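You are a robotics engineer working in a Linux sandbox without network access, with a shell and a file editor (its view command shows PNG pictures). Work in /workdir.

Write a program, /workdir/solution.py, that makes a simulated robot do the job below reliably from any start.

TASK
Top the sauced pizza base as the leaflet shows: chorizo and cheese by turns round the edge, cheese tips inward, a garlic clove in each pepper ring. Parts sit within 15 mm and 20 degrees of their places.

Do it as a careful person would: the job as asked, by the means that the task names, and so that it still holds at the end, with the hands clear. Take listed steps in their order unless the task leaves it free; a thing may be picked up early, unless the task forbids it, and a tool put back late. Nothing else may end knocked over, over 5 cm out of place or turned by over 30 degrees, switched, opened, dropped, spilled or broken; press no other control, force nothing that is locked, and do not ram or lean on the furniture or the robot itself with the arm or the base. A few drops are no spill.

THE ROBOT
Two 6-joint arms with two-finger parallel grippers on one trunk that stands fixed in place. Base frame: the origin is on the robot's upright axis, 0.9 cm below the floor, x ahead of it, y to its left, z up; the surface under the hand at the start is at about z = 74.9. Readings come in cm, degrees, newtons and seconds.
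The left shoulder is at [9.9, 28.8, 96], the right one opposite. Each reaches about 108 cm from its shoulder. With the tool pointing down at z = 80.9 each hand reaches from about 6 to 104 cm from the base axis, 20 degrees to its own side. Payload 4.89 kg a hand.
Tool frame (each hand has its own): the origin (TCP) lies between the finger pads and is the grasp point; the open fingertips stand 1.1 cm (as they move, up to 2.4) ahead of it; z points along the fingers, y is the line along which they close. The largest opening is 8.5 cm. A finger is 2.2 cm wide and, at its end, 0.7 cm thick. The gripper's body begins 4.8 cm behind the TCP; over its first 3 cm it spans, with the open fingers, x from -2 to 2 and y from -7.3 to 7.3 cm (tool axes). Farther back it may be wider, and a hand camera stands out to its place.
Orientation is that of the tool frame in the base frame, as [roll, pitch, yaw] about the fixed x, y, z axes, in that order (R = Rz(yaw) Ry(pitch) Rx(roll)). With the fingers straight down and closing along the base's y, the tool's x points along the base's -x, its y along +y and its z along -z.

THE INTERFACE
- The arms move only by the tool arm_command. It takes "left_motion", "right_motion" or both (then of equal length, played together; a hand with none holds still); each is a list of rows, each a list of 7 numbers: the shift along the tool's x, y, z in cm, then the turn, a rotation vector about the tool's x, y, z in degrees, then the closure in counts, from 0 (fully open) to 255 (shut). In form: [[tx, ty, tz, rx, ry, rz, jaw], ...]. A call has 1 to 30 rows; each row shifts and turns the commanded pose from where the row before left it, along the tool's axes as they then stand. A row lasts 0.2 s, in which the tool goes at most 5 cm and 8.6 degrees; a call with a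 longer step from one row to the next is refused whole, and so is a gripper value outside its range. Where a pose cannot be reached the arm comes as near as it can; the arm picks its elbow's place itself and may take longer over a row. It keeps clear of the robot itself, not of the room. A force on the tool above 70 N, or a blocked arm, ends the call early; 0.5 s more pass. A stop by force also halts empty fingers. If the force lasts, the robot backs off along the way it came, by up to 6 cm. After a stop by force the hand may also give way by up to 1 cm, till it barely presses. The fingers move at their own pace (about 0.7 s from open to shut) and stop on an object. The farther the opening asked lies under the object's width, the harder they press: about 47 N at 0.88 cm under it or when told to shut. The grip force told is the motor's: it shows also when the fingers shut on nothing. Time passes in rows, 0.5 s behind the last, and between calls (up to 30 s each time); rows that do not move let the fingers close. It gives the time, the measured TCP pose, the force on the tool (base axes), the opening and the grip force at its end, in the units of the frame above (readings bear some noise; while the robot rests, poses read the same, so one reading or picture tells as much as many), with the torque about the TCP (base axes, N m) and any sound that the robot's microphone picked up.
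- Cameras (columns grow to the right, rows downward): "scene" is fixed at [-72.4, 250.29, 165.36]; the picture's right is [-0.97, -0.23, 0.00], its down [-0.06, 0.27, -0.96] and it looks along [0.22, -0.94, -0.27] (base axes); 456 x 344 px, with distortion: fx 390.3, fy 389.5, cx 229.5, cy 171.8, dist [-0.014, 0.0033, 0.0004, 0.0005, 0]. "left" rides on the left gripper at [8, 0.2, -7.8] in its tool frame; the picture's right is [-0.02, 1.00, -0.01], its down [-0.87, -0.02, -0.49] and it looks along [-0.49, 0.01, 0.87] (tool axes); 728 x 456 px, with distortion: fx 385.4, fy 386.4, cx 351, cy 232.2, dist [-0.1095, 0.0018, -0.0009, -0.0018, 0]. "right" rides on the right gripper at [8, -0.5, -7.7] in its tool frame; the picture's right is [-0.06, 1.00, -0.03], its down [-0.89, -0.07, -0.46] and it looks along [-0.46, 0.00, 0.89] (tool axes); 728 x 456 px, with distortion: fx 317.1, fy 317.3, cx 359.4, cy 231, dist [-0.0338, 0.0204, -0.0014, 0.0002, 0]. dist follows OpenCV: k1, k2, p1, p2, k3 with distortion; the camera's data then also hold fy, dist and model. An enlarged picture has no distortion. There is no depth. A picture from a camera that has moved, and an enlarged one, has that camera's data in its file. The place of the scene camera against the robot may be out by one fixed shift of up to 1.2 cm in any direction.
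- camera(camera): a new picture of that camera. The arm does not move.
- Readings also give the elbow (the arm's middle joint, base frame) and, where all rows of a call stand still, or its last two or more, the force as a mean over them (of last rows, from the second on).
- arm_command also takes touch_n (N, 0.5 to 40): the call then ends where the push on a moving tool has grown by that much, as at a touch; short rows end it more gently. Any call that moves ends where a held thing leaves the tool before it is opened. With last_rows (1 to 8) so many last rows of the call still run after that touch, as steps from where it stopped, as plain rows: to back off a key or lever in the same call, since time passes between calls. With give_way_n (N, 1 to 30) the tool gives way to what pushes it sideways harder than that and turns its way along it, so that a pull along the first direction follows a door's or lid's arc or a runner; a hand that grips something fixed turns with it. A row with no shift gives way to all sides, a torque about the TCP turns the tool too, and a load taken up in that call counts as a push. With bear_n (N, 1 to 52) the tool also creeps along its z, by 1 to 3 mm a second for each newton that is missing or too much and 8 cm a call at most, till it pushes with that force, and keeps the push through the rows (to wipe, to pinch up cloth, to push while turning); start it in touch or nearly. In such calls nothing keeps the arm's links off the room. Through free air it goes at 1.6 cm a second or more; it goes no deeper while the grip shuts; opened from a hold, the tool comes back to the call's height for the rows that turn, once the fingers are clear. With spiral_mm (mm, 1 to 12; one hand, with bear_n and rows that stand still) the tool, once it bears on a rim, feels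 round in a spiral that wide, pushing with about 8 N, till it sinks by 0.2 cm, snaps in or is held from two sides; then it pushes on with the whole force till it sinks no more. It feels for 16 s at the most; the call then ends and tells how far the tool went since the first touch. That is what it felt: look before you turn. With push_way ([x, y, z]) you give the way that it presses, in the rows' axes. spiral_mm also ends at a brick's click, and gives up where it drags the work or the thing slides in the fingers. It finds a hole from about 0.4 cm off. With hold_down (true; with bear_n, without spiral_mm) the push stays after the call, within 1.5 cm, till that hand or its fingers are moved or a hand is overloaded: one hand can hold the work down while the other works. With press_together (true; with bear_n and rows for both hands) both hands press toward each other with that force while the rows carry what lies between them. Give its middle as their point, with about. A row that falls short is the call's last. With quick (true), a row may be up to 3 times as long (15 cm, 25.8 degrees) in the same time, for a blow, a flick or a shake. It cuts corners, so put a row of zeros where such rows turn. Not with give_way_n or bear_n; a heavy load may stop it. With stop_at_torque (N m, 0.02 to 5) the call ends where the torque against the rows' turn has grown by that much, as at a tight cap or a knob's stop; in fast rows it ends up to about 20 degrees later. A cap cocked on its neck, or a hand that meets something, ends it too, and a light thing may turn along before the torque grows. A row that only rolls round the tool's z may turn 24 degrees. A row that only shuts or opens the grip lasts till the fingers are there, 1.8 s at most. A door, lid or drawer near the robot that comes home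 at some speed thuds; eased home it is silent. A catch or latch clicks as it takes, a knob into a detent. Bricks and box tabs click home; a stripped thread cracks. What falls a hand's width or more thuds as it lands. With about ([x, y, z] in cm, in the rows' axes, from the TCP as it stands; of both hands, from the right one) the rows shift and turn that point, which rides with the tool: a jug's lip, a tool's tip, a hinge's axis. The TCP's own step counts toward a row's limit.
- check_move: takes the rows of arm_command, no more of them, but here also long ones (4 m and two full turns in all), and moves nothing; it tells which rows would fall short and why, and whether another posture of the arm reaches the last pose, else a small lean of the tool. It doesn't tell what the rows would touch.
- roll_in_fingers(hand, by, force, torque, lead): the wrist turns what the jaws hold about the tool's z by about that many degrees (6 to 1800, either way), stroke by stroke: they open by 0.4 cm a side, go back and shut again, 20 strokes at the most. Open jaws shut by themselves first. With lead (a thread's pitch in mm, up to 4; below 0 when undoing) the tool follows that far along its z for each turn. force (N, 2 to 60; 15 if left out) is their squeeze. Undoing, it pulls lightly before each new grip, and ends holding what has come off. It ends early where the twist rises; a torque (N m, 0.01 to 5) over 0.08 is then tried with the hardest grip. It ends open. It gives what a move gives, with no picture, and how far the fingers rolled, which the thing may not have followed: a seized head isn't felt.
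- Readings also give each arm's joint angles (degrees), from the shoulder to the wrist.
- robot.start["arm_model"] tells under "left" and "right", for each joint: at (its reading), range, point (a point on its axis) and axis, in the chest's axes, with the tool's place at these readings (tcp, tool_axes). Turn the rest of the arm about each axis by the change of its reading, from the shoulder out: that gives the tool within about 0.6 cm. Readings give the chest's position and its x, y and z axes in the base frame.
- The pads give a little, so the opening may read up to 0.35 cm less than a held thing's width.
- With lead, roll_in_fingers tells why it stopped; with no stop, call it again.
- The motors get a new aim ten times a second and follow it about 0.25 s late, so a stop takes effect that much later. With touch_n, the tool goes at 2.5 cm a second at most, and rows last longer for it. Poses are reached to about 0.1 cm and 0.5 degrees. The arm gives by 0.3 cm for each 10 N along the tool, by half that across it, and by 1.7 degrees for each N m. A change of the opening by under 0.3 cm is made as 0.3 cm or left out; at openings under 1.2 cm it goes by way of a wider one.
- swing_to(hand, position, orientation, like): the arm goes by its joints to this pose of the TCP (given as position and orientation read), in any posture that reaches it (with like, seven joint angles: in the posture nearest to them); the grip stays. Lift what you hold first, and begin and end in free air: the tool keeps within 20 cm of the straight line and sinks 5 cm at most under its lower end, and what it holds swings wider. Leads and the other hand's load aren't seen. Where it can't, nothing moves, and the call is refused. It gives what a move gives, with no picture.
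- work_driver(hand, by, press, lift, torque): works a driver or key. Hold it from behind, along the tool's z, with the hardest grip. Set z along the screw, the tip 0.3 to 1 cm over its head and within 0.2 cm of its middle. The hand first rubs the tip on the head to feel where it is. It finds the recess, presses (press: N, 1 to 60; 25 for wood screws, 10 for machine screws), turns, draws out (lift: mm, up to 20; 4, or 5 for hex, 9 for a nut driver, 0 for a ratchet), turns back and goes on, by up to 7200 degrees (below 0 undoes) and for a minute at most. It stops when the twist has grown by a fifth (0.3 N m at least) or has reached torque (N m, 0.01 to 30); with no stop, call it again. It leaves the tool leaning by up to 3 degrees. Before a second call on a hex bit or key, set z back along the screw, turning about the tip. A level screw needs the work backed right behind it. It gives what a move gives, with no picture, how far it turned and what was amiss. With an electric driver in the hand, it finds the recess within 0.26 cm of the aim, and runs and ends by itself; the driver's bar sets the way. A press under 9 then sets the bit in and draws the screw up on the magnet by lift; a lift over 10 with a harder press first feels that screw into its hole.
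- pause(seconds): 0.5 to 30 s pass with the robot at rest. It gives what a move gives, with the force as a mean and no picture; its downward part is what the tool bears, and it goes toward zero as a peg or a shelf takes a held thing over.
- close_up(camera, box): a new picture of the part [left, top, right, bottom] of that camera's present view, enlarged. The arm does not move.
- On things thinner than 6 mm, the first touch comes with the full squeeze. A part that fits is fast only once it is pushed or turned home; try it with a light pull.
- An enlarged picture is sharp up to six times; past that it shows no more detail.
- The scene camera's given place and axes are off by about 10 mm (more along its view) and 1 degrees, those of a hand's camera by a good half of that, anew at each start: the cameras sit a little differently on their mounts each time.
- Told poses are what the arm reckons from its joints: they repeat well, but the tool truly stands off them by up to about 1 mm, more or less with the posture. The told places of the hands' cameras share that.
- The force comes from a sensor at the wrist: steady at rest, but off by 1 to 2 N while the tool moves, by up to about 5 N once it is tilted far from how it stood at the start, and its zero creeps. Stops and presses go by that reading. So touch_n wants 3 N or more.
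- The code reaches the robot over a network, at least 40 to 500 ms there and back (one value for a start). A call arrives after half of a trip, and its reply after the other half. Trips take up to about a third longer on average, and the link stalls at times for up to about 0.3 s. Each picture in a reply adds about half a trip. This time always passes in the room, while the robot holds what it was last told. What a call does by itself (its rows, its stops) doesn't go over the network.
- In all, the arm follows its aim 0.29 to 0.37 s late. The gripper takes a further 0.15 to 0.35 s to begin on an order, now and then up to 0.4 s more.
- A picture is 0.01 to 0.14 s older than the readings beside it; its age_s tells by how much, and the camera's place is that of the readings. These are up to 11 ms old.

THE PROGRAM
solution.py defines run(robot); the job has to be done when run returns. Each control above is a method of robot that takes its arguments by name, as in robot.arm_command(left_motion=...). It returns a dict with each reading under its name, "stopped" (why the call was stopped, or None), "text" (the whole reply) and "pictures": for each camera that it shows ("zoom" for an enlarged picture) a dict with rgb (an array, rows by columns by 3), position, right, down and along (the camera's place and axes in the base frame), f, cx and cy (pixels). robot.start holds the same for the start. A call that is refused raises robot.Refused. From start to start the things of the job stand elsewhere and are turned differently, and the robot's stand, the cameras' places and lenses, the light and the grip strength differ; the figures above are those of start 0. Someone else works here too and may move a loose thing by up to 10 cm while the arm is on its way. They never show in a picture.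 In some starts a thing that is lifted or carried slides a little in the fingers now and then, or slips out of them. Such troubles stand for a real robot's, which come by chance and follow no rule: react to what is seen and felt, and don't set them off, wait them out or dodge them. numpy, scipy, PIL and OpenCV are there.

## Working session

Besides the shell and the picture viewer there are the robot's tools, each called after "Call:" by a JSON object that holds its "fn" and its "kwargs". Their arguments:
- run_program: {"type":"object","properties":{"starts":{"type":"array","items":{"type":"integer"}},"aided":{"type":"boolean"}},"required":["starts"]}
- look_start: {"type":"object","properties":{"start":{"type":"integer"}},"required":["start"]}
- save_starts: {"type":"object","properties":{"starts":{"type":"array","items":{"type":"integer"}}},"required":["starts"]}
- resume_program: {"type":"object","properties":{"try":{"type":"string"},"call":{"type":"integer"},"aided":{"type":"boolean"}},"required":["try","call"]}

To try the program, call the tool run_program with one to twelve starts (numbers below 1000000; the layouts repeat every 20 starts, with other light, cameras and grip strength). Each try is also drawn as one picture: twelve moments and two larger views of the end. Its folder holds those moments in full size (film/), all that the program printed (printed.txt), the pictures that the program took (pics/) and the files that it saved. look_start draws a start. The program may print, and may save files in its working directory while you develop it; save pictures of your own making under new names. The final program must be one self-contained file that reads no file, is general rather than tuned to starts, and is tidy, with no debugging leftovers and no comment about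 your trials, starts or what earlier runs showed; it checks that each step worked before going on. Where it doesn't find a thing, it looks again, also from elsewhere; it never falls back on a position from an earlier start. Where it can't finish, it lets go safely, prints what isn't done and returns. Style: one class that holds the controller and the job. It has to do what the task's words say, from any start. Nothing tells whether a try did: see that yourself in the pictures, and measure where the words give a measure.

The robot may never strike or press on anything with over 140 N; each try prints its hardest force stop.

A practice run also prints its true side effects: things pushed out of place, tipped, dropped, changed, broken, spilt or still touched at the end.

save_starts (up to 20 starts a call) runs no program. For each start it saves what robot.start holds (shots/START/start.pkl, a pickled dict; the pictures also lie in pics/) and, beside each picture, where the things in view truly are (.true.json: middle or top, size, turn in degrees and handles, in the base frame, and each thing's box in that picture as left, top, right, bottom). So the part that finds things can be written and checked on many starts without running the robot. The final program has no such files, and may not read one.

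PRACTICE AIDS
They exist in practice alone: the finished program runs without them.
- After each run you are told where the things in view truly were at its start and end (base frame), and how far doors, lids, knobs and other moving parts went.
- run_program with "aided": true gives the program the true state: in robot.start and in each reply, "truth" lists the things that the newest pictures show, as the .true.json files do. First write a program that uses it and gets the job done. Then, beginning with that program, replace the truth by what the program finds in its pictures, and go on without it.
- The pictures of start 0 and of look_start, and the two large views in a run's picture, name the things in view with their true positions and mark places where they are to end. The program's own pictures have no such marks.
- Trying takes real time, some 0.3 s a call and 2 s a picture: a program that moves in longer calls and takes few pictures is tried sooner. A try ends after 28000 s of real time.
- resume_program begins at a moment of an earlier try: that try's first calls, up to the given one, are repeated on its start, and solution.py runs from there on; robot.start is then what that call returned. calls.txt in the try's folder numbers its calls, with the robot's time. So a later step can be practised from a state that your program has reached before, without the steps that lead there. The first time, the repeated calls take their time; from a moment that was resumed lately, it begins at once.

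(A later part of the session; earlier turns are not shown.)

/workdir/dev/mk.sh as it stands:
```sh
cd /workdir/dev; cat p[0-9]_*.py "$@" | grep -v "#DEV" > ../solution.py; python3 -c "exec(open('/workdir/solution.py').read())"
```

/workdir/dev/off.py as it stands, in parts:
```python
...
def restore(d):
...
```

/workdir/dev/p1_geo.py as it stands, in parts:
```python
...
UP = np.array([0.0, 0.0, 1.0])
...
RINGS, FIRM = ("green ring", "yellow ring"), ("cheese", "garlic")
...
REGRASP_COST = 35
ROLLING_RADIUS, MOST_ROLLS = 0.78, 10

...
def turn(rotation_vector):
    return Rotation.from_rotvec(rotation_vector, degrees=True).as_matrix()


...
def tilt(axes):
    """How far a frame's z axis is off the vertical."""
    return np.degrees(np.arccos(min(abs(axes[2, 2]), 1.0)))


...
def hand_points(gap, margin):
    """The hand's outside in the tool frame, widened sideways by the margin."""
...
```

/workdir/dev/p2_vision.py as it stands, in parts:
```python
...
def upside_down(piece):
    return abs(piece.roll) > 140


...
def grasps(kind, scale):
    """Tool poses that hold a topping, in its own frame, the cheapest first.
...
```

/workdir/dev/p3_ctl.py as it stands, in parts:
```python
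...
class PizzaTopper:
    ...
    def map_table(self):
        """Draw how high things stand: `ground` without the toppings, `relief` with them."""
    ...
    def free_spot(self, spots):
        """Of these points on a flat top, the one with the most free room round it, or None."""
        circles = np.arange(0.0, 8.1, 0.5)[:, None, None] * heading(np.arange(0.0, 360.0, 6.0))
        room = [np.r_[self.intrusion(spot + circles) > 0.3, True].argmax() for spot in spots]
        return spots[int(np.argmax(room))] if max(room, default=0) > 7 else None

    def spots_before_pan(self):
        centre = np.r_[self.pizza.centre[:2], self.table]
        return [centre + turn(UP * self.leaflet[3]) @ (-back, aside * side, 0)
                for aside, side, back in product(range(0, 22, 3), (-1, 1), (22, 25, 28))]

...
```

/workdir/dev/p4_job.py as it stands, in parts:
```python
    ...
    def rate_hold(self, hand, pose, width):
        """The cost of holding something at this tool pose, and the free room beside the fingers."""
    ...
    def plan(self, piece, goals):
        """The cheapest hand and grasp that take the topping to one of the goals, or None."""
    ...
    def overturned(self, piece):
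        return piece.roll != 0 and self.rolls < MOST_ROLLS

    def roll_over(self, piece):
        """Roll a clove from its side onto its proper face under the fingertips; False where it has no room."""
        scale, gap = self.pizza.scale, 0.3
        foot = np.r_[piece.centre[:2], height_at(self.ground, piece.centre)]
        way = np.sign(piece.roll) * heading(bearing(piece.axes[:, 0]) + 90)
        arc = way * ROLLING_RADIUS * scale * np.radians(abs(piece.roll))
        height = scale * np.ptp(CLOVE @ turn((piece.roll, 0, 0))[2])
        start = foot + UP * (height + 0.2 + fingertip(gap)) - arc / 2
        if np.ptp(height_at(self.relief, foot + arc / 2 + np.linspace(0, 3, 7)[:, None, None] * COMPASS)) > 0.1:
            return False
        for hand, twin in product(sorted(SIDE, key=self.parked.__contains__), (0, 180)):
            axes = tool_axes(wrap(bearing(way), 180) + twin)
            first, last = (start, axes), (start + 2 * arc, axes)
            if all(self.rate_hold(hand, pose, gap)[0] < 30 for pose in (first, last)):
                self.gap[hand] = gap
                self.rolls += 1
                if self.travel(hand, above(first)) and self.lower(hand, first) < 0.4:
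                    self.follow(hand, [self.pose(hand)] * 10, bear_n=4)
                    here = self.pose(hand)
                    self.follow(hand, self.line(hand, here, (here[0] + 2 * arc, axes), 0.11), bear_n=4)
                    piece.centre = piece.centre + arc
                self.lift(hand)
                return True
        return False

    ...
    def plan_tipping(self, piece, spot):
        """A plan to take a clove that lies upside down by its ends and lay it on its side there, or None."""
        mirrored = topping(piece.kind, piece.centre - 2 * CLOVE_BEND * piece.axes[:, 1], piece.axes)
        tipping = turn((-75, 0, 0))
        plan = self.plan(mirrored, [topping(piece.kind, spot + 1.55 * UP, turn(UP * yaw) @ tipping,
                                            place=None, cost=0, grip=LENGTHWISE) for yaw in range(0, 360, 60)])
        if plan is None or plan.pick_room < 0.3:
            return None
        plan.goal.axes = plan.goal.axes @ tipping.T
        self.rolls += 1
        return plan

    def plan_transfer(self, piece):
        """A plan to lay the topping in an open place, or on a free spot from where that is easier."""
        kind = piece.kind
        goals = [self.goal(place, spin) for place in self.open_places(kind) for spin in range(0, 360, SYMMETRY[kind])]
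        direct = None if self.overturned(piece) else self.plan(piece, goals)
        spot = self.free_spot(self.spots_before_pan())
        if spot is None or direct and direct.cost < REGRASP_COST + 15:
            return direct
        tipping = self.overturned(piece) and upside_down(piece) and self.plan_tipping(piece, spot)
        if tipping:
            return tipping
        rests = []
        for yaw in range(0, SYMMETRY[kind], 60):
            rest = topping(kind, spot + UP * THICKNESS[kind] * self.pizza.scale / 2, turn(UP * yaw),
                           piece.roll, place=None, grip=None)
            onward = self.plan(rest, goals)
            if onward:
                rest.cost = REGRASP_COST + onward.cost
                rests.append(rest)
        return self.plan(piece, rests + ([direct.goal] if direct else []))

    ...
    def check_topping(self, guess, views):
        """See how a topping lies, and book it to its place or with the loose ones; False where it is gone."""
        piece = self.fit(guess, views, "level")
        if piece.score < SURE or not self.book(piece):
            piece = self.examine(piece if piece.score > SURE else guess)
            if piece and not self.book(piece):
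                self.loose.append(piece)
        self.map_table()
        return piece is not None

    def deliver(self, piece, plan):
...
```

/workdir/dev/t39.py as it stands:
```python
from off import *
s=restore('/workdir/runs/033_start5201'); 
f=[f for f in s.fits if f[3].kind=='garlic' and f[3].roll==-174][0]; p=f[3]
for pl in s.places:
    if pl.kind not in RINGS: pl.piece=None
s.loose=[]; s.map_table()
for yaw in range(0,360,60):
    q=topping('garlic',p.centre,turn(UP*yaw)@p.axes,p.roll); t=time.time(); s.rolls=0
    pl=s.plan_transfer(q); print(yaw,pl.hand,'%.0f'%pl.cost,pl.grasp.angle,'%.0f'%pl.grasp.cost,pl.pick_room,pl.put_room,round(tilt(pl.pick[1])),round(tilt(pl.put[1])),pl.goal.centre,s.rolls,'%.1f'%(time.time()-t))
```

```bash
cd /workdir/dev && cat > t40.py <<'E'
from off import *
s=restore('/workdir/runs/033_start5201'); 
for pl in s.places:
    if pl.kind not in RINGS: pl.piece=None
s.loose=[]; s.map_table(); spot=s.free_spot(s.spots_before_pan())
for g in grasps('garlic',s.pizza.scale):
    if g.angle!=2 or tilt(g.axes)<25: continue
    low=[]
    for c,ax in ((spot+.6*UP,np.eye(3)),(spot+1.55*UP,turn((-75,0,0)))):
        P=c+ax@g.position+hand_points(2.6,0)@(ax@g.axes).T; H=hand_points(2.6,0)
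        low+=[P[H[:,2]>0,2].min()-spot[2],P[H[:,2]<0,2].min()-spot[2],tilt(ax@g.axes)]
    if low[5]<50: print('%.0f'%g.cost,np.array(low),g.axes[:,0],[ '%.0f'%s.rate_hold('left',(spot+.6*UP+turn(UP*y)@g.position,turn(UP*y)@g.axes),g.width)[0] for y in range(0,360,30)])
E
python3 t40.py
```

```text
59 [ 0.2   2.22 30.   -0.18 -0.07 45.02] [-0.03  0.87  0.5 ] ['8', '7', '7', '7', '8', '9', '10', '11', 'inf', '11', '10', '9']
59 [ 0.2   2.22 30.   -0.18  1.35 45.02] [ 0.03 -0.87 -0.5 ] ['11', 'inf', 'inf', '11', '10', '9', '8', '7', '7', '8', '9', '10']
70 [ 0.2   1.76 45.    0.05  2.04 30.05] [-0.02  0.71  0.71] ['16', '16', '15', '16', '17', '18', '19', '20', 'inf', '20', '18', '17']
70 [ 0.2   0.35 45.    0.05  2.04 30.05] [ 0.02 -0.71 -0.71] ['20', 'inf', 'inf', '232', 'inf', '18', '17', '16', '16', '16', '18', '19']
101 [ 0.2   2.22 30.    0.3   0.41 45.02] [-0.03  0.87  0.5 ] ['8', '7', '7', '7', '8', '9', '10', '11', 'inf', '11', '10', '9']
101 [ 0.2   2.22 30.    0.3   1.83 45.02] [ 0.03 -0.87 -0.5 ] ['11', 'inf', 'inf', '11', '10', '9', '8', '7', '7', '8', '9', '10']
104 [ 0.35  2.37 30.   -0.14 -0.03 45.02] [-0.03  0.87  0.5 ] ['6', '5', '5', '5', '6', '7', '8', '9', 'inf', '9', '8', '7']
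104 [ 0.35  2.37 30.   -0.14  1.39 45.02] [ 0.03 -0.87 -0.5 ] ['9', 'inf', 'inf', '9', '8', '7', '6', '5', '5', '6', '7', '8']
108 [ 0.21  2.22 30.   -0.67 -0.55 45.02] [-0.03  0.87  0.5 ] ['8', '7', '7', '7', '8', '9', '10', '11', 'inf', '11', '10', '9']
108 [ 0.21  2.22 30.   -0.67  0.86 45.02] [ 0.03 -0.87 -0.5 ] ['11', 'inf', 'inf', '11', '10', '9', '8', '7', '7', '8', '9', '10']
130 [ 0.35  1.91 45.    0.09  2.08 30.05] [-0.02  0.71  0.71] ['13', '13', '12', '13', '14', '15', '16', '17', 'inf', '17', '15', '14']
130 [ 0.35  0.5  45.    0.09  2.08 30.05] [ 0.02 -0.71 -0.71] ['17', 'inf', 'inf', '217', 'inf', '15', '14', '13', '13', '13', '15', '16']
132 [ 0.21  1.76 45.    0.54  2.52 30.05] [-0.02  0.71  0.71] ['16', '16', '15', '16', '17', '18', '19', '20', 'inf', '20', '18', '17']
132 [ 0.21  0.35 45.    0.54  2.52 30.05] [ 0.02 -0.71 -0.71] ['20', 'inf', 'inf', '232', 'inf', '18', '17', '16', '16', '16', '18', '19']
146 [ 0.2   1.76 45.   -0.43  1.56 30.05] [-0.02  0.71  0.71] ['16', '16', '15', '16', '17', '18', '19', '20', 'inf', '20', '18', '17']
146 [ 0.2   0.35 45.   -0.43  1.56 30.05] [ 0.02 -0.71 -0.71] ['20', 'inf', 'inf', '232', 'inf', '18', '17', '16', '16', '16', '18', '19']
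146 [ 0.35  2.37 30.    0.34  0.45 45.02] [-0.03  0.87  0.5 ] ['6', '5', '5', '5', '6', '7', '8', '9', 'inf', '9', '8', '7']
146 [ 0.35  2.37 30.    0.34  1.87 45.02] [ 0.03 -0.87 -0.5 ] ['9', 'inf', 'inf', '9', '8', '7', '6', '5', '5', '6', '7', '8']
153 [ 0.36  2.37 30.   -0.63 -0.51 45.02] [-0.03  0.87  0.5 ] ['6', '5', '5', '5', '6', '7', '8', '9', 'inf', '9', '8', '7']
153 [ 0.36  2.37 30.   -0.63  0.9  45.02] [ 0.03 -0.87 -0.5 ] ['9', 'inf', 'inf', '9', '8', '7', '6', '5', '5', '6', '7', '8']
192 [ 0.36  1.91 45.    0.57  2.56 30.05] [-0.02  0.71  0.71] ['13', '13', '12', '13', '14', '15', '16', '17', 'inf', '17', '15', '14']
192 [ 0.36  0.5  45.    0.57  2.56 30.05] [ 0.02 -0.71 -0.71] ['17', 'inf', 'inf', '217', 'inf', '15', '14', '13', '13', '13', '15', '16']
206 [ 0.35  1.91 45.   -0.39  1.59 30.05] [-0.02  0.71  0.71] ['13', '13', '12', '13', '14', '15', '16', '17', 'inf', '17', '15', '14']
206 [ 0.35  0.5  45.   -0.39  1.59 30.05] [ 0.02 -0.71 -0.71] ['17', 'inf', 'inf', '217', 'inf', '15', '14', '13', '13', '13', '15', '16']
```

```bash
cd /workdir/dev && python3 - <<'E'
def rep(a,b):
    global s
    assert s.count(a)==1,(s.count(a),a)
    s=s.replace(a,b)
p='p4_job.py'; s=open(p).read()
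rep("turn((-75, 0, 0))","turn((-68, 0, 0))")
rep("1.55 * UP","1.5 * UP")
rep("""        self.rolls += 1
        return plan
""","""        return plan
""")
rep("""                self.rolls += 1
""","")
rep("""        tipping = self.overturned(piece) and upside_down(piece) and self.plan_tipping(piece, spot)
""","""        flipped = self.overturned(piece) and upside_down(piece)
        tipping = flipped and self.plan_tipping(piece, spot)
""")
rep("onward = self.plan(rest, goals)","onward = self.plan_tipping(rest, spot) if flipped else self.plan(rest, goals)")
rep("""        self.map_table()
        if self.overturned(piece) and not""","""        self.map_table()
        self.rolls += self.overturned(piece)
        if self.overturned(piece) and not""")
open(p,'w').write(s)
E
sed -i 's/MOST_ROLLS = 0.78, 10/MOST_ROLLS = 0.78, 12/' p1_geo.py; python3 t39.py; sh mk.sh devlog.py
```

```text
0 left 129 90 0 0.9 1.3 0 0 [52.99 -6.   74.23] 0 3.9
60 left 90 2 70 0.65 1.3 45 23 [52.99 -6.   75.13] 0 0.2
120 left 126 90 0 1.3 1.3 0 0 [52.99 -6.   74.23] 0 3.7
180 left 91 2 72 1.3 0.9 15 53 [52.99 -6.   75.13] 0 0.4
240 left 125 90 0 1.3 1.3 0 0 [52.99 -6.   74.23] 0 3.6
300 left 126 90 0 1.3 1.3 0 0 [52.99 -6.   74.23] 0 3.6
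```

Call:
{"fn": "run_program", "kwargs": {"starts": [5001,5281,5101,5201,5301,101,5241,161,181,152,153,154], "aided": true}}

```text
start 5001: the program ran to its end; ended at 1133 s after 544 calls; force stops 0; side effects: none; picture: runs/036_start5001/film.png
truly, at the start (base frame, cm): chorizo slice middle [52.1, 5.8, 74.0], turned 141.0 degrees; sheep cheese piece middle [105.6, -32.6, 74.1], turned -18.0 degrees; chorizo slice middle [81.4, 15.3, 75.3], turned 60.0 degrees; sheep cheese piece middle [49.7, -14.8, 74.1], turned 144.0 degrees; chorizo slice middle [55.7, -7.8, 74.0], turned -99.0 degrees; sheep cheese piece middle [81.7, -54.1, 74.1], turned 22.0 degrees; chorizo slice middle [82.2, 32.6, 75.3], turned 149.0 degrees; sheep cheese piece middle [81.3, -26.5, 75.4], turned -175.0 degrees; chorizo slice middle [64.6, 24.3, 75.3], turned -137.0 degrees; sheep cheese piece middle [91.7, -26.0, 75.4], turned -136.0 degrees; chorizo slice middle [50.7, 25.3, 74.0], turned -3.0 degrees; green pepper ring middle [81.3, 41.4, 74.1], turned -44.0 degrees; garlic clove middle [92.0, 38.2, 74.2], turned 99.0 degrees; yellow pepper ring middle [83.6, 21.4, 75.4], turned 130.0 degrees; garlic clove middle [89.1, -19.6, 74.2], turned 175.0 degrees; green pepper ring middle [83.3, -39.8, 75.4], turned 72.0 degrees
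truly, at the end (base frame, cm): chorizo slice middle [69.6, -10.9, 75.2], turned -161.0 degrees; sheep cheese piece middle [81.8, 4.6, 75.3], turned 68.0 degrees; chorizo slice middle [86.2, 1.7, 75.2], turned 113.0 degrees; sheep cheese piece middle [87.8, -3.4, 75.3], turned 7.0 degrees; chorizo slice middle [87.5, -8.6, 75.2], turned -89.0 degrees; sheep cheese piece middle [73.9, -13.8, 75.3], turned -113.0 degrees; chorizo slice middle [76.7, 5.6, 75.2], turned 64.0 degrees; sheep cheese piece middle [71.7, 3.3, 75.3], turned 127.0 degrees; chorizo slice middle [79.2, -14.9, 75.2], turned 166.0 degrees; sheep cheese piece middle [83.9, -12.6, 75.3], turned -53.0 degrees; chorizo slice middle [68.5, -0.5, 75.2], turned -19.0 degrees; sheep cheese piece middle [67.9, -5.9, 75.3], turned -173.0 degrees; green pepper ring middle [82.0, -6.2, 75.3], turned -112.0 degrees; garlic clove middle [75.9, -8.9, 75.4], turned -113.0 degrees; yellow pepper ring middle [76.1, -8.6, 75.3], turned 66.0 degrees; garlic clove middle [74.0, -2.9, 75.4], turned 158.0 degrees
TRUE worst (0.44 1.50 1.00)
grip 4.3 force 4.4 real 1065s roll@211 rest@211 roll@241 doubt@359 notthere@363 search@363
The pizza is topped as the leaflet shows.

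start 5281: the program ran to its end; ended at 1231 s after 530 calls; force stops 0; side effects: none; picture: runs/036_start5281/film.png
truly, at the start (base frame, cm): chorizo slice middle [52.1, 5.8, 74.0], turned 141.0 degrees; sheep cheese piece middle [105.6, -32.6, 74.1], turned -18.0 degrees; chorizo slice middle [81.4, 15.3, 75.3], turned 60.0 degrees; sheep cheese piece middle [49.7, -14.8, 74.1], turned 144.0 degrees; chorizo slice middle [55.7, -7.8, 74.0], turned -99.0 degrees; sheep cheese piece middle [81.7, -54.1, 74.1], turned 22.0 degrees; chorizo slice middle [82.2, 32.6, 75.3], turned 149.0 degrees; sheep cheese piece middle [81.3, -26.5, 75.4], turned -175.0 degrees; chorizo slice middle [64.6, 24.3, 75.3], turned -137.0 degrees; sheep cheese piece middle [91.7, -26.0, 75.4], turned -136.0 degrees; chorizo slice middle [50.7, 25.3, 74.0], turned -3.0 degrees; green pepper ring middle [81.3, 41.4, 74.1], turned -44.0 degrees; garlic clove middle [92.1, 38.4, 74.3], turned 91.0 degrees; yellow pepper ring middle [83.6, 21.4, 75.4], turned 130.0 degrees; garlic clove middle [89.1, -19.6, 74.2], turned 175.0 degrees; garlic clove middle [92.8, 32.4, 74.2], turned 6.0 degrees
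truly, at the end (base frame, cm): chorizo slice middle [69.7, -10.7, 75.2], turned -151.0 degrees; sheep cheese piece middle [81.8, 4.6, 75.3], turned 67.0 degrees; chorizo slice middle [76.7, 5.7, 75.2], turned -21.0 degrees; sheep cheese piece middle [71.8, 3.4, 75.3], turned 127.0 degrees; chorizo slice middle [79.2, -14.8, 75.2], turned -158.0 degrees; sheep cheese piece middle [73.8, -13.8, 75.3], turned -113.0 degrees; chorizo slice middle [68.5, -0.6, 75.2], turned 125.0 degrees; sheep cheese piece middle [84.0, -12.5, 75.3], turned -53.0 degrees; chorizo slice middle [87.6, -8.6, 75.2], turned -148.0 degrees; sheep cheese piece middle [87.8, -3.3, 75.3], turned 7.0 degrees; chorizo slice middle [86.1, 1.5, 75.2], turned 44.0 degrees; sheep cheese piece middle [68.1, -5.9, 75.3], turned -173.0 degrees; green pepper ring middle [82.1, -6.3, 75.3], turned -117.0 degrees; garlic clove middle [76.2, -8.6, 75.4], turned -114.0 degrees; yellow pepper ring middle [76.2, -8.6, 75.3], turned 68.0 degrees; garlic clove middle [73.7, -2.8, 75.4], turned 157.0 degrees
TRUE worst (0.40 4.00 0.00)
grip 2.9 force 6.0 real 1142s roll@174 rest@174 roll@243 lost@314 lost@499
The pizza is topped as the leaflet shows.

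start 5101: the program ran to its end; ended at 1253 s after 541 calls; force stops 0; side effects: none; picture: runs/036_start5101/film.png
truly, at the start (base frame, cm): chorizo slice middle [52.1, 5.8, 74.0], turned 141.0 degrees; sheep cheese piece middle [105.6, -32.6, 74.1], turned -18.0 degrees; chorizo slice middle [81.4, 15.3, 75.3], turned 60.0 degrees; sheep cheese piece middle [49.7, -14.8, 74.1], turned 144.0 degrees; chorizo slice middle [55.7, -7.8, 74.0], turned -99.0 degrees; sheep cheese piece middle [81.7, -54.1, 74.1], turned 22.0 degrees; chorizo slice middle [82.2, 32.6, 75.3], turned 149.0 degrees; sheep cheese piece middle [81.3, -26.5, 75.4], turned -175.0 degrees; chorizo slice middle [64.6, 24.3, 75.3], turned -137.0 degrees; sheep cheese piece middle [91.7, -26.0, 75.4], turned -136.0 degrees; chorizo slice middle [50.7, 25.3, 74.0], turned -3.0 degrees; green pepper ring middle [81.3, 41.4, 74.1], turned -44.0 degrees; garlic clove middle [93.0, 38.2, 74.2], turned 119.0 degrees; yellow pepper ring middle [83.6, 21.4, 75.4], turned 130.0 degrees; garlic clove middle [89.1, -19.6, 74.2], turned 175.0 degrees; green pepper ring middle [83.3, -39.8, 75.4], turned 72.0 degrees
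truly, at the end (base frame, cm): chorizo slice middle [76.6, 5.5, 75.2], turned 76.0 degrees; sheep cheese piece middle [81.8, 4.3, 75.3], turned 69.0 degrees; chorizo slice middle [69.8, -10.9, 75.2], turned 107.0 degrees; sheep cheese piece middle [71.9, 3.3, 75.3], turned 128.0 degrees; chorizo slice middle [87.6, -8.6, 75.2], turned -85.0 degrees; sheep cheese piece middle [74.0, -14.0, 75.3], turned -112.0 degrees; chorizo slice middle [86.3, 1.8, 75.2], turned -177.0 degrees; sheep cheese piece middle [84.1, -12.6, 75.3], turned -53.0 degrees; chorizo slice middle [79.3, -14.6, 75.2], turned 160.0 degrees; sheep cheese piece middle [88.0, -3.4, 75.3], turned 8.0 degrees; chorizo slice middle [68.4, -0.6, 75.2], turned -29.0 degrees; sheep cheese piece middle [68.0, -6.0, 75.3], turned -172.0 degrees; green pepper ring middle [82.2, -6.3, 75.3], turned -114.0 degrees; garlic clove middle [82.2, -6.3, 75.4], turned -22.0 degrees; yellow pepper ring middle [76.3, -8.6, 75.3], turned 68.0 degrees; garlic clove middle [73.9, -3.0, 75.4], turned 156.0 degrees
TRUE worst (0.65 2.50 1.00)
grip 3.8 force 4.7 real 1170s rest@193 rest@234 lost@248 rest@255 roll@282
The pizza is topped as the leaflet shows.

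start 5201: the program ran to its end; ended at 1529 s after 624 calls; force stops 0; side effects: none; picture: runs/036_start5201/film.png
truly, at the start (base frame, cm): chorizo slice middle [52.1, 5.8, 74.0], turned 141.0 degrees; sheep cheese piece middle [105.6, -32.6, 74.1], turned -18.0 degrees; chorizo slice middle [81.4, 15.3, 75.3], turned 60.0 degrees; sheep cheese piece middle [49.7, -14.8, 74.1], turned 144.0 degrees; chorizo slice middle [55.7, -7.8, 74.0], turned -99.0 degrees; sheep cheese piece middle [81.7, -54.1, 74.1], turned 22.0 degrees; chorizo slice middle [82.2, 32.6, 75.3], turned 149.0 degrees; sheep cheese piece middle [81.3, -26.5, 75.4], turned -175.0 degrees; chorizo slice middle [64.6, 24.3, 75.3], turned -137.0 degrees; sheep cheese piece middle [91.7, -26.0, 75.4], turned -136.0 degrees; chorizo slice middle [50.7, 25.3, 74.0], turned -3.0 degrees; green pepper ring middle [81.3, 41.4, 74.1], turned -44.0 degrees; garlic clove middle [93.3, 38.6, 74.2], turned 117.0 degrees; yellow pepper ring middle [83.6, 21.4, 75.4], turned 130.0 degrees; garlic clove middle [89.1, -19.6, 74.2], turned 175.0 degrees; garlic clove middle [92.8, 32.4, 74.2], turned 5.0 degrees
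truly, at the end (base frame, cm): chorizo slice middle [87.5, -8.7, 75.2], turned 149.0 degrees; sheep cheese piece middle [81.9, 4.6, 75.3], turned 67.0 degrees; chorizo slice middle [86.1, 1.5, 75.2], turned 105.0 degrees; sheep cheese piece middle [74.1, -14.1, 75.3], turned -113.0 degrees; chorizo slice middle [79.2, -14.8, 75.2], turned -125.0 degrees; sheep cheese piece middle [84.1, -12.7, 75.3], turned -53.0 degrees; chorizo slice middle [68.4, -0.6, 75.2], turned 123.0 degrees; sheep cheese piece middle [68.1, -5.9, 75.3], turned -173.0 degrees; chorizo slice middle [69.7, -10.9, 75.2], turned -96.0 degrees; sheep cheese piece middle [88.0, -3.5, 75.3], turned 7.0 degrees; chorizo slice middle [76.7, 5.5, 75.2], turned -83.0 degrees; sheep cheese piece middle [72.0, 3.3, 75.3], turned 127.0 degrees; green pepper ring middle [82.0, -6.4, 75.3], turned -115.0 degrees; garlic clove middle [79.6, -0.7, 75.4], turned 68.0 degrees; yellow pepper ring middle [76.3, -8.8, 75.3], turned 71.0 degrees; garlic clove middle [73.9, -2.9, 75.4], turned 158.0 degrees
TRUE worst (0.41 6.00 1.00)
grip 7.9 force 3.9 real 1397s rest@191 rest@213 notthere@231 search@235 notthere@291 search@291 rest@329 lost@343 roll@355 lost@365
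The pizza is topped as the leaflet shows.

start 5301: the program ran to its end; ended at 1105 s after 530 calls; force stops 0; side effects: none; picture: runs/036_start5301/film.png
truly, at the start (base frame, cm): chorizo slice middle [52.1, 5.8, 74.0], turned 141.0 degrees; sheep cheese piece middle [105.6, -32.6, 74.1], turned -18.0 degrees; chorizo slice middle [81.4, 15.3, 75.3], turned 60.0 degrees; sheep cheese piece middle [49.7, -14.8, 74.1], turned 144.0 degrees; chorizo slice middle [55.7, -7.8, 74.0], turned -99.0 degrees; sheep cheese piece middle [81.7, -54.1, 74.1], turned 22.0 degrees; chorizo slice middle [82.2, 32.6, 75.3], turned 149.0 degrees; sheep cheese piece middle [81.3, -26.5, 75.4], turned -175.0 degrees; chorizo slice middle [64.6, 24.3, 75.3], turned -137.0 degrees; sheep cheese piece middle [91.7, -26.0, 75.4], turned -136.0 degrees; chorizo slice middle [50.7, 25.3, 74.0], turned -3.0 degrees; sheep cheese piece middle [86.9, -44.9, 75.4], turned 131.0 degrees; green pepper ring middle [81.3, 41.4, 74.1], turned -44.0 degrees; garlic clove middle [93.0, 38.2, 74.2], turned 120.0 degrees; yellow pepper ring middle [83.6, 21.4, 75.4], turned 130.0 degrees; garlic clove middle [89.1, -19.6, 74.2], turned 175.0 degrees
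truly, at the end (base frame, cm): chorizo slice middle [69.7, -10.8, 75.2], turned -154.0 degrees; sheep cheese piece middle [82.0, 4.5, 75.3], turned 68.0 degrees; chorizo slice middle [76.8, 5.6, 75.2], turned -14.0 degrees; sheep cheese piece middle [72.1, 3.5, 75.3], turned 127.0 degrees; chorizo slice middle [87.4, -8.7, 75.2], turned -85.0 degrees; sheep cheese piece middle [74.0, -13.7, 75.3], turned -113.0 degrees; chorizo slice middle [86.3, 1.6, 75.2], turned 177.0 degrees; sheep cheese piece middle [84.1, -12.5, 75.3], turned -53.0 degrees; chorizo slice middle [79.2, -14.9, 75.2], turned 153.0 degrees; sheep cheese piece middle [68.2, -5.7, 75.3], turned -173.0 degrees; chorizo slice middle [68.5, -0.6, 75.2], turned -22.0 degrees; sheep cheese piece middle [88.1, -3.3, 75.3], turned 7.0 degrees; green pepper ring middle [82.1, -6.4, 75.3], turned -113.0 degrees; garlic clove middle [74.1, -2.6, 75.4], turned 156.0 degrees; yellow pepper ring middle [76.2, -8.7, 75.3], turned 68.0 degrees; garlic clove middle [82.2, -6.2, 75.4], turned -21.0 degrees
TRUE worst (0.45 2.00 0.00)
grip 4.2 force 3.9 real 1100s rest@210 rest@233 rest@255
The pizza is topped as the leaflet shows.

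start 101: the program ran to its end; ended at 1197 s after 530 calls; force stops 0; side effects: none; picture: runs/036_start101/film.png
truly, at the start (base frame, cm): chorizo slice middle [52.1, 5.8, 74.0], turned 141.0 degrees; sheep cheese piece middle [105.6, -32.6, 74.1], turned -18.0 degrees; chorizo slice middle [81.4, 15.3, 75.3], turned 60.0 degrees; sheep cheese piece middle [49.7, -14.8, 74.1], turned 144.0 degrees; chorizo slice middle [55.7, -7.8, 74.0], turned -99.0 degrees; sheep cheese piece middle [81.7, -54.1, 74.1], turned 22.0 degrees; chorizo slice middle [82.2, 32.6, 75.3], turned 149.0 degrees; sheep cheese piece middle [81.3, -26.5, 75.4], turned -175.0 degrees; chorizo slice middle [64.6, 24.3, 75.3], turned -137.0 degrees; sheep cheese piece middle [91.7, -26.0, 75.4], turned -136.0 degrees; chorizo slice middle [50.7, 25.3, 74.0], turned -3.0 degrees; green pepper ring middle [81.3, 41.4, 74.1], turned -44.0 degrees; garlic clove middle [92.9, 38.2, 74.2], turned 120.0 degrees; yellow pepper ring middle [83.6, 21.4, 75.4], turned 130.0 degrees; garlic clove middle [89.1, -19.6, 74.2], turned 175.0 degrees; garlic clove middle [92.7, 32.4, 74.2], turned 3.0 degrees
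truly, at the end (base frame, cm): chorizo slice middle [76.6, 5.6, 75.2], turned 82.0 degrees; sheep cheese piece middle [81.8, 4.7, 75.3], turned 67.0 degrees; chorizo slice middle [69.6, -10.8, 75.2], turned 106.0 degrees; sheep cheese piece middle [67.9, -5.8, 75.3], turned -173.0 degrees; chorizo slice middle [87.3, -8.7, 75.2], turned -86.0 degrees; sheep cheese piece middle [73.8, -13.9, 75.3], turned -113.0 degrees; chorizo slice middle [86.1, 1.7, 75.2], turned -173.0 degrees; sheep cheese piece middle [71.9, 3.4, 75.3], turned 127.0 degrees; chorizo slice middle [79.1, -14.8, 75.2], turned 162.0 degrees; sheep cheese piece middle [83.9, -12.7, 75.3], turned -53.0 degrees; chorizo slice middle [68.4, -0.5, 75.2], turned -19.0 degrees; sheep cheese piece middle [87.9, -3.4, 75.3], turned 7.0 degrees; green pepper ring middle [82.0, -6.4, 75.3], turned -114.0 degrees; garlic clove middle [79.6, -0.5, 75.4], turned 67.0 degrees; yellow pepper ring middle [76.2, -8.7, 75.3], turned 67.0 degrees; garlic clove middle [73.8, -2.9, 75.4], turned 156.0 degrees
TRUE worst (0.36 5.00 0.00)
grip 6.1 force 4.4 real 1141s rest@191 rest@214 roll@262 lost@445
The pizza is topped as the leaflet shows.

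start 5241: the program ran to its end; ended at 1167 s after 495 calls; force stops 0; side effects: none; picture: runs/036_start5241/film.png
truly, at the start (base frame, cm): chorizo slice middle [52.1, 5.8, 74.0], turned 141.0 degrees; sheep cheese piece middle [105.6, -32.6, 74.1], turned -18.0 degrees; chorizo slice middle [81.4, 15.3, 75.3], turned 60.0 degrees; sheep cheese piece middle [49.7, -14.8, 74.1], turned 144.0 degrees; chorizo slice middle [55.7, -7.8, 74.0], turned -99.0 degrees; sheep cheese piece middle [81.7, -54.1, 74.1], turned 22.0 degrees; chorizo slice middle [82.2, 32.6, 75.3], turned 149.0 degrees; sheep cheese piece middle [81.3, -26.5, 75.4], turned -175.0 degrees; chorizo slice middle [64.6, 24.3, 75.3], turned -137.0 degrees; sheep cheese piece middle [91.7, -26.0, 75.4], turned -136.0 degrees; chorizo slice middle [50.7, 25.3, 74.0], turned -3.0 degrees; sheep cheese piece middle [86.9, -44.9, 75.4], turned 131.0 degrees; green pepper ring middle [81.3, 41.4, 74.1], turned -44.0 degrees; garlic clove middle [91.8, 37.9, 74.2], turned 95.0 degrees; yellow pepper ring middle [83.6, 21.4, 75.4], turned 130.0 degrees; garlic clove middle [89.1, -19.6, 74.2], turned 175.0 degrees
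truly, at the end (base frame, cm): chorizo slice middle [69.6, -11.0, 75.2], turned -151.0 degrees; sheep cheese piece middle [74.0, -13.8, 75.3], turned -113.0 degrees; chorizo slice middle [76.7, 5.6, 75.2], turned -10.0 degrees; sheep cheese piece middle [68.0, -5.8, 75.3], turned -173.0 degrees; chorizo slice middle [87.5, -8.7, 75.2], turned -88.0 degrees; sheep cheese piece middle [81.9, 4.5, 75.3], turned 67.0 degrees; chorizo slice middle [86.2, 1.5, 75.2], turned -178.0 degrees; sheep cheese piece middle [71.9, 3.4, 75.3], turned 127.0 degrees; chorizo slice middle [79.2, -14.7, 75.2], turned 156.0 degrees; sheep cheese piece middle [87.8, -3.4, 75.3], turned 7.0 degrees; chorizo slice middle [68.4, -0.6, 75.2], turned -24.0 degrees; sheep cheese piece middle [83.9, -12.6, 75.3], turned -53.0 degrees; green pepper ring middle [81.9, -6.4, 75.3], turned -117.0 degrees; garlic clove middle [76.3, -8.7, 75.4], turned -113.0 degrees; yellow pepper ring middle [76.3, -8.7, 75.3], turned 69.0 degrees; garlic clove middle [79.7, -0.7, 75.4], turned 68.0 degrees
TRUE worst (0.46 4.00 5.00)
grip 6.7 force 4.4 real 1092s roll@191 rest@191 roll@239
The pizza is topped as the leaflet shows.

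start 161: the program ran to its end; ended at 1300 s after 579 calls; force stops 0; side effects: none; picture: runs/036_start161/film.png
truly, at the start (base frame, cm): chorizo slice middle [52.1, 5.8, 74.0], turned 141.0 degrees; sheep cheese piece middle [105.6, -32.6, 74.1], turned -18.0 degrees; chorizo slice middle [81.4, 15.3, 75.3], turned 60.0 degrees; sheep cheese piece middle [49.7, -14.8, 74.1], turned 144.0 degrees; chorizo slice middle [55.7, -7.8, 74.0], turned -99.0 degrees; sheep cheese piece middle [81.7, -54.1, 74.1], turned 22.0 degrees; chorizo slice middle [82.2, 32.6, 75.3], turned 149.0 degrees; sheep cheese piece middle [81.3, -26.5, 75.4], turned -175.0 degrees; chorizo slice middle [64.6, 24.3, 75.3], turned -137.0 degrees; sheep cheese piece middle [91.7, -26.0, 75.4], turned -136.0 degrees; chorizo slice middle [50.7, 25.3, 74.0], turned -3.0 degrees; sheep cheese piece middle [86.9, -44.9, 75.4], turned 131.0 degrees; green pepper ring middle [81.3, 41.4, 74.1], turned -44.0 degrees; garlic clove middle [91.6, 37.4, 74.3], turned 92.0 degrees; yellow pepper ring middle [83.6, 21.4, 75.4], turned 130.0 degrees; garlic clove middle [89.1, -19.6, 74.2], turned 175.0 degrees
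truly, at the end (base frame, cm): chorizo slice middle [68.4, -0.7, 75.2], turned 142.0 degrees; sheep cheese piece middle [81.9, 4.6, 75.3], turned 68.0 degrees; chorizo slice middle [86.1, 1.5, 75.2], turned 106.0 degrees; sheep cheese piece middle [74.0, -13.8, 75.3], turned -113.0 degrees; chorizo slice middle [76.6, 5.6, 75.2], turned -145.0 degrees; sheep cheese piece middle [68.0, -5.6, 75.3], turned -173.0 degrees; chorizo slice middle [87.6, -8.8, 75.2], turned 99.0 degrees; sheep cheese piece middle [87.8, -3.2, 75.3], turned 7.0 degrees; chorizo slice middle [79.3, -14.9, 75.2], turned 163.0 degrees; sheep cheese piece middle [71.8, 3.5, 75.3], turned 127.0 degrees; chorizo slice middle [69.6, -10.9, 75.2], turned 39.0 degrees; sheep cheese piece middle [84.0, -12.6, 75.3], turned -53.0 degrees; green pepper ring middle [82.1, -6.4, 75.3], turned -113.0 degrees; garlic clove middle [73.9, -2.7, 75.4], turned 158.0 degrees; yellow pepper ring middle [76.3, -8.7, 75.3], turned 69.0 degrees; garlic clove middle [79.7, -0.5, 75.4], turned 65.0 degrees
TRUE worst (0.41 6.00 1.00)
grip 4.6 force 6.8 real 1200s lost@121 notthere@146 search@146 roll@263 rest@263 roll@294 lost@328 lost@531
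The pizza is topped as the leaflet shows.

start 181: the program ran to its end; ended at 1295 s after 605 calls; force stops 0; side effects: none; picture: runs/036_start181/film.png
truly, at the start (base frame, cm): chorizo slice middle [52.1, 5.8, 74.0], turned 141.0 degrees; sheep cheese piece middle [105.6, -32.6, 74.1], turned -18.0 degrees; chorizo slice middle [81.4, 15.3, 75.3], turned 60.0 degrees; sheep cheese piece middle [49.7, -14.8, 74.1], turned 144.0 degrees; chorizo slice middle [55.7, -7.8, 74.0], turned -99.0 degrees; sheep cheese piece middle [81.7, -54.1, 74.1], turned 22.0 degrees; chorizo slice middle [82.2, 32.6, 75.3], turned 149.0 degrees; sheep cheese piece middle [81.3, -26.5, 75.4], turned -175.0 degrees; chorizo slice middle [64.6, 24.3, 75.3], turned -137.0 degrees; sheep cheese piece middle [91.7, -26.0, 75.4], turned -136.0 degrees; chorizo slice middle [50.7, 25.3, 74.0], turned -3.0 degrees; sheep cheese piece middle [86.9, -44.9, 75.4], turned 131.0 degrees; green pepper ring middle [81.3, 41.4, 74.1], turned -44.0 degrees; garlic clove middle [91.6, 37.4, 74.3], turned 92.0 degrees; yellow pepper ring middle [83.6, 21.4, 75.4], turned 130.0 degrees; garlic clove middle [89.1, -19.6, 74.2], turned 175.0 degrees
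truly, at the end (base frame, cm): chorizo slice middle [86.1, 1.5, 75.2], turned 145.0 degrees; sheep cheese piece middle [81.7, 4.5, 75.3], turned 67.0 degrees; chorizo slice middle [68.5, -0.6, 75.2], turned 51.0 degrees; sheep cheese piece middle [73.9, -13.9, 75.3], turned -113.0 degrees; chorizo slice middle [87.4, -8.7, 75.2], turned -83.0 degrees; sheep cheese piece middle [87.8, -3.4, 75.3], turned 7.0 degrees; chorizo slice middle [76.7, 5.6, 75.2], turned 56.0 degrees; sheep cheese piece middle [83.8, -12.7, 75.3], turned -53.0 degrees; chorizo slice middle [79.3, -14.8, 75.2], turned 153.0 degrees; sheep cheese piece middle [67.8, -5.9, 75.3], turned -173.0 degrees; chorizo slice middle [69.7, -10.9, 75.2], turned 31.0 degrees; sheep cheese piece middle [71.9, 3.4, 75.3], turned 127.0 degrees; green pepper ring middle [82.1, -6.3, 75.3], turned -113.0 degrees; garlic clove middle [73.7, -2.9, 75.4], turned 159.0 degrees; yellow pepper ring middle [76.2, -8.6, 75.3], turned 65.0 degrees; garlic clove middle [79.5, -0.4, 75.4], turned 69.0 degrees
TRUE worst (0.42 5.00 21.00)
grip 4.5 force 7.0 real 1262s roll@191 rest@191 roll@220 notthere@244 off@244 search@248 rest@286 roll@334 lost@385
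The pizza is topped as the leaflet shows.

start 152: the program ran to its end; ended at 979 s after 466 calls; force stops 0; side effects: none; picture: runs/036_start152/film.png
truly, at the start (base frame, cm): chorizo slice middle [43.9, 20.2, 74.8], turned 120.0 degrees; sheep cheese piece middle [53.8, -29.3, 74.9], turned 52.0 degrees; chorizo slice middle [51.3, 25.1, 74.8], turned 4.0 degrees; sheep cheese piece middle [52.9, -14.2, 74.9], turned -26.0 degrees; chorizo slice middle [83.4, 38.8, 76.1], turned 155.0 degrees; sheep cheese piece middle [75.2, -11.3, 74.9], turned 108.0 degrees; chorizo slice middle [51.4, 41.5, 74.8], turned 31.0 degrees; sheep cheese piece middle [51.8, 9.0, 74.9], turned -180.0 degrees; chorizo slice middle [68.6, 26.2, 76.1], turned -121.0 degrees; sheep cheese piece middle [54.6, -7.5, 74.9], turned 11.0 degrees; chorizo slice middle [80.5, 24.0, 75.5], turned 32.0 degrees; sheep cheese piece middle [68.9, -35.6, 76.1], turned -123.0 degrees; green pepper ring middle [70.2, 41.3, 76.1], turned -15.0 degrees; garlic clove middle [93.0, 42.1, 75.0], turned -34.0 degrees; yellow pepper ring middle [79.8, -19.6, 76.1], turned 32.0 degrees; garlic clove middle [95.5, -23.8, 75.0], turned -18.0 degrees
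truly, at the end (base frame, cm): chorizo slice middle [64.5, -1.1, 76.1], turned -177.0 degrees; sheep cheese piece middle [64.9, 13.6, 76.1], turned 135.0 degrees; chorizo slice middle [82.0, 3.4, 76.1], turned -14.0 degrees; sheep cheese piece middle [62.1, 3.8, 76.1], turned -166.0 degrees; chorizo slice middle [74.5, -3.9, 76.1], turned 70.0 degrees; sheep cheese piece middle [74.5, 16.0, 76.1], turned 74.0 degrees; chorizo slice middle [79.3, 13.5, 76.1], turned 58.0 degrees; sheep cheese piece middle [69.3, -3.6, 76.1], turned -105.0 degrees; chorizo slice middle [69.2, 16.3, 76.1], turned 170.0 degrees; sheep cheese piece middle [79.0, -0.9, 76.1], turned -46.0 degrees; chorizo slice middle [61.9, 9.0, 76.1], turned -55.0 degrees; sheep cheese piece middle [81.8, 8.9, 76.1], turned 15.0 degrees; green pepper ring middle [67.6, 7.3, 76.1], turned -102.0 degrees; garlic clove middle [70.8, 1.9, 76.3], turned -104.0 degrees; yellow pepper ring middle [73.2, 10.6, 76.1], turned 73.0 degrees; garlic clove middle [76.4, 4.9, 76.3], turned -16.0 degrees
TRUE worst (0.51 4.50 0.00)
grip 3.0 force 5.2 real 994s noplan@439
The pizza is topped as the leaflet shows.

start 153: the program ran to its end; ended at 964 s after 473 calls; force stops 0; side effects: none; picture: runs/036_start153/film.png
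truly, at the start (base frame, cm): chorizo slice middle [53.9, 29.8, 74.3], turned 75.0 degrees; sheep cheese piece middle [61.7, -31.2, 75.4], turned 126.0 degrees; sheep cheese piece middle [72.8, -15.0, 75.4], turned -149.0 degrees; chorizo slice middle [77.1, 41.3, 75.4], turned -122.0 degrees; sheep cheese piece middle [98.0, -23.3, 74.3], turned 2.0 degrees; chorizo slice middle [72.4, 26.6, 75.4], turned 40.0 degrees; sheep cheese piece middle [76.7, -38.9, 74.3], turned -34.0 degrees; chorizo slice middle [100.7, 35.2, 74.3], turned -157.0 degrees; sheep cheese piece middle [95.4, -34.6, 74.3], turned -18.0 degrees; chorizo slice middle [56.6, 23.4, 74.3], turned 175.0 degrees; sheep cheese piece middle [58.4, -13.0, 74.3], turned 106.0 degrees; green pepper ring middle [70.1, 53.2, 74.3], turned -106.0 degrees; garlic clove middle [90.5, 39.5, 75.6], turned 125.0 degrees; yellow pepper ring middle [77.7, -21.4, 75.4], turned -60.0 degrees; garlic clove middle [91.7, -18.1, 74.5], turned -168.0 degrees; green pepper ring middle [78.9, -32.6, 75.4], turned 16.0 degrees
truly, at the end (base frame, cm): chorizo slice middle [64.4, 3.0, 75.4], turned 83.0 degrees; sheep cheese piece middle [72.3, 13.9, 75.5], turned 101.0 degrees; chorizo slice middle [70.8, -4.2, 75.4], turned 138.0 degrees; sheep cheese piece middle [75.8, -4.4, 75.5], turned -80.0 degrees; chorizo slice middle [77.1, 13.8, 75.4], turned -67.0 degrees; sheep cheese piece middle [81.0, 10.7, 75.5], turned 41.0 degrees; chorizo slice middle [80.3, -2.4, 75.4], turned -10.0 degrees; sheep cheese piece middle [82.7, 1.6, 75.5], turned -19.0 degrees; chorizo slice middle [83.3, 6.7, 75.4], turned -118.0 degrees; sheep cheese piece middle [66.9, -1.2, 75.5], turned -140.0 degrees; chorizo slice middle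 [67.6, 12.1, 75.4], turned 125.0 degrees; sheep cheese piece middle [65.3, 7.9, 75.5], turned 161.0 degrees; green pepper ring middle [71.4, 7.9, 75.5], turned -132.0 degrees; garlic clove middle [76.8, 1.8, 75.6], turned -48.0 degrees; yellow pepper ring middle [70.9, 2.2, 75.5], turned -54.0 degrees; garlic clove middle [71.4, 7.9, 75.6], turned 130.0 degrees
TRUE worst (0.43 7.00 1.00)
grip 2.7 force 4.4 real 967s 
The pizza is topped as the leaflet shows.

start 154: the program ran to its end; ended at 1088 s after 464 calls; force stops 0; side effects: none; picture: runs/036_start154/film.png
truly, at the start (base frame, cm): chorizo slice middle [43.8, 11.1, 74.9], turned 86.0 degrees; sheep cheese piece middle [47.6, -21.6, 75.0], turned -59.0 degrees; chorizo slice middle [95.3, 36.4, 74.9], turned -157.0 degrees; sheep cheese piece middle [50.7, -8.9, 75.0], turned -166.0 degrees; chorizo slice middle [85.0, 36.9, 74.9], turned -42.0 degrees; sheep cheese piece middle [71.6, -51.9, 75.8], turned 123.0 degrees; chorizo slice middle [61.5, 24.1, 76.1], turned -36.0 degrees; sheep cheese piece middle [87.3, -44.5, 76.2], turned -48.0 degrees; chorizo slice middle [49.6, 34.0, 74.9], turned 79.0 degrees; sheep cheese piece middle [64.7, -44.5, 76.2], turned -78.0 degrees; chorizo slice middle [92.7, 22.8, 74.9], turned -93.0 degrees; sheep cheese piece middle [63.0, -32.8, 76.2], turned 64.0 degrees; yellow pepper ring middle [78.0, -31.1, 76.2], turned 119.0 degrees; garlic clove middle [86.4, 28.3, 76.3], turned 76.0 degrees; green pepper ring middle [78.5, 24.6, 76.2], turned 54.0 degrees; garlic clove middle [85.5, -34.4, 76.3], turned -92.0 degrees
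truly, at the end (base frame, cm): chorizo slice middle [81.4, -12.5, 76.1], turned 89.0 degrees; sheep cheese piece middle [66.8, -1.3, 76.1], turned 127.0 degrees; chorizo slice middle [73.6, -18.1, 76.1], turned 109.0 degrees; sheep cheese piece middle [63.1, -9.9, 76.1], turned -173.0 degrees; chorizo slice middle [63.6, -4.8, 76.1], turned -67.0 degrees; sheep cheese piece middle [78.1, -16.0, 76.1], turned -54.0 degrees; chorizo slice middle [64.8, -14.5, 76.1], turned 2.0 degrees; sheep cheese piece middle [68.9, -17.3, 76.1], turned -113.0 degrees; chorizo slice middle [71.4, 0.8, 76.1], turned -5.0 degrees; sheep cheese piece middle [81.8, -7.6, 76.1], turned 7.0 degrees; chorizo slice middle [80.1, -3.1, 76.1], turned -59.0 degrees; sheep cheese piece middle [76.2, -0.2, 76.1], turned 67.0 degrees; yellow pepper ring middle [75.8, -6.2, 76.1], turned 122.0 degrees; garlic clove middle [75.0, -12.0, 76.3], turned -52.0 degrees; green pepper ring middle [74.9, -12.0, 76.1], turned 46.0 degrees; garlic clove middle [75.9, -6.2, 76.3], turned 38.0 degrees
TRUE worst (0.41 9.50 1.00)
grip 5.2 force 3.0 real 1000s 
The pizza is topped as the leaflet shows.
```

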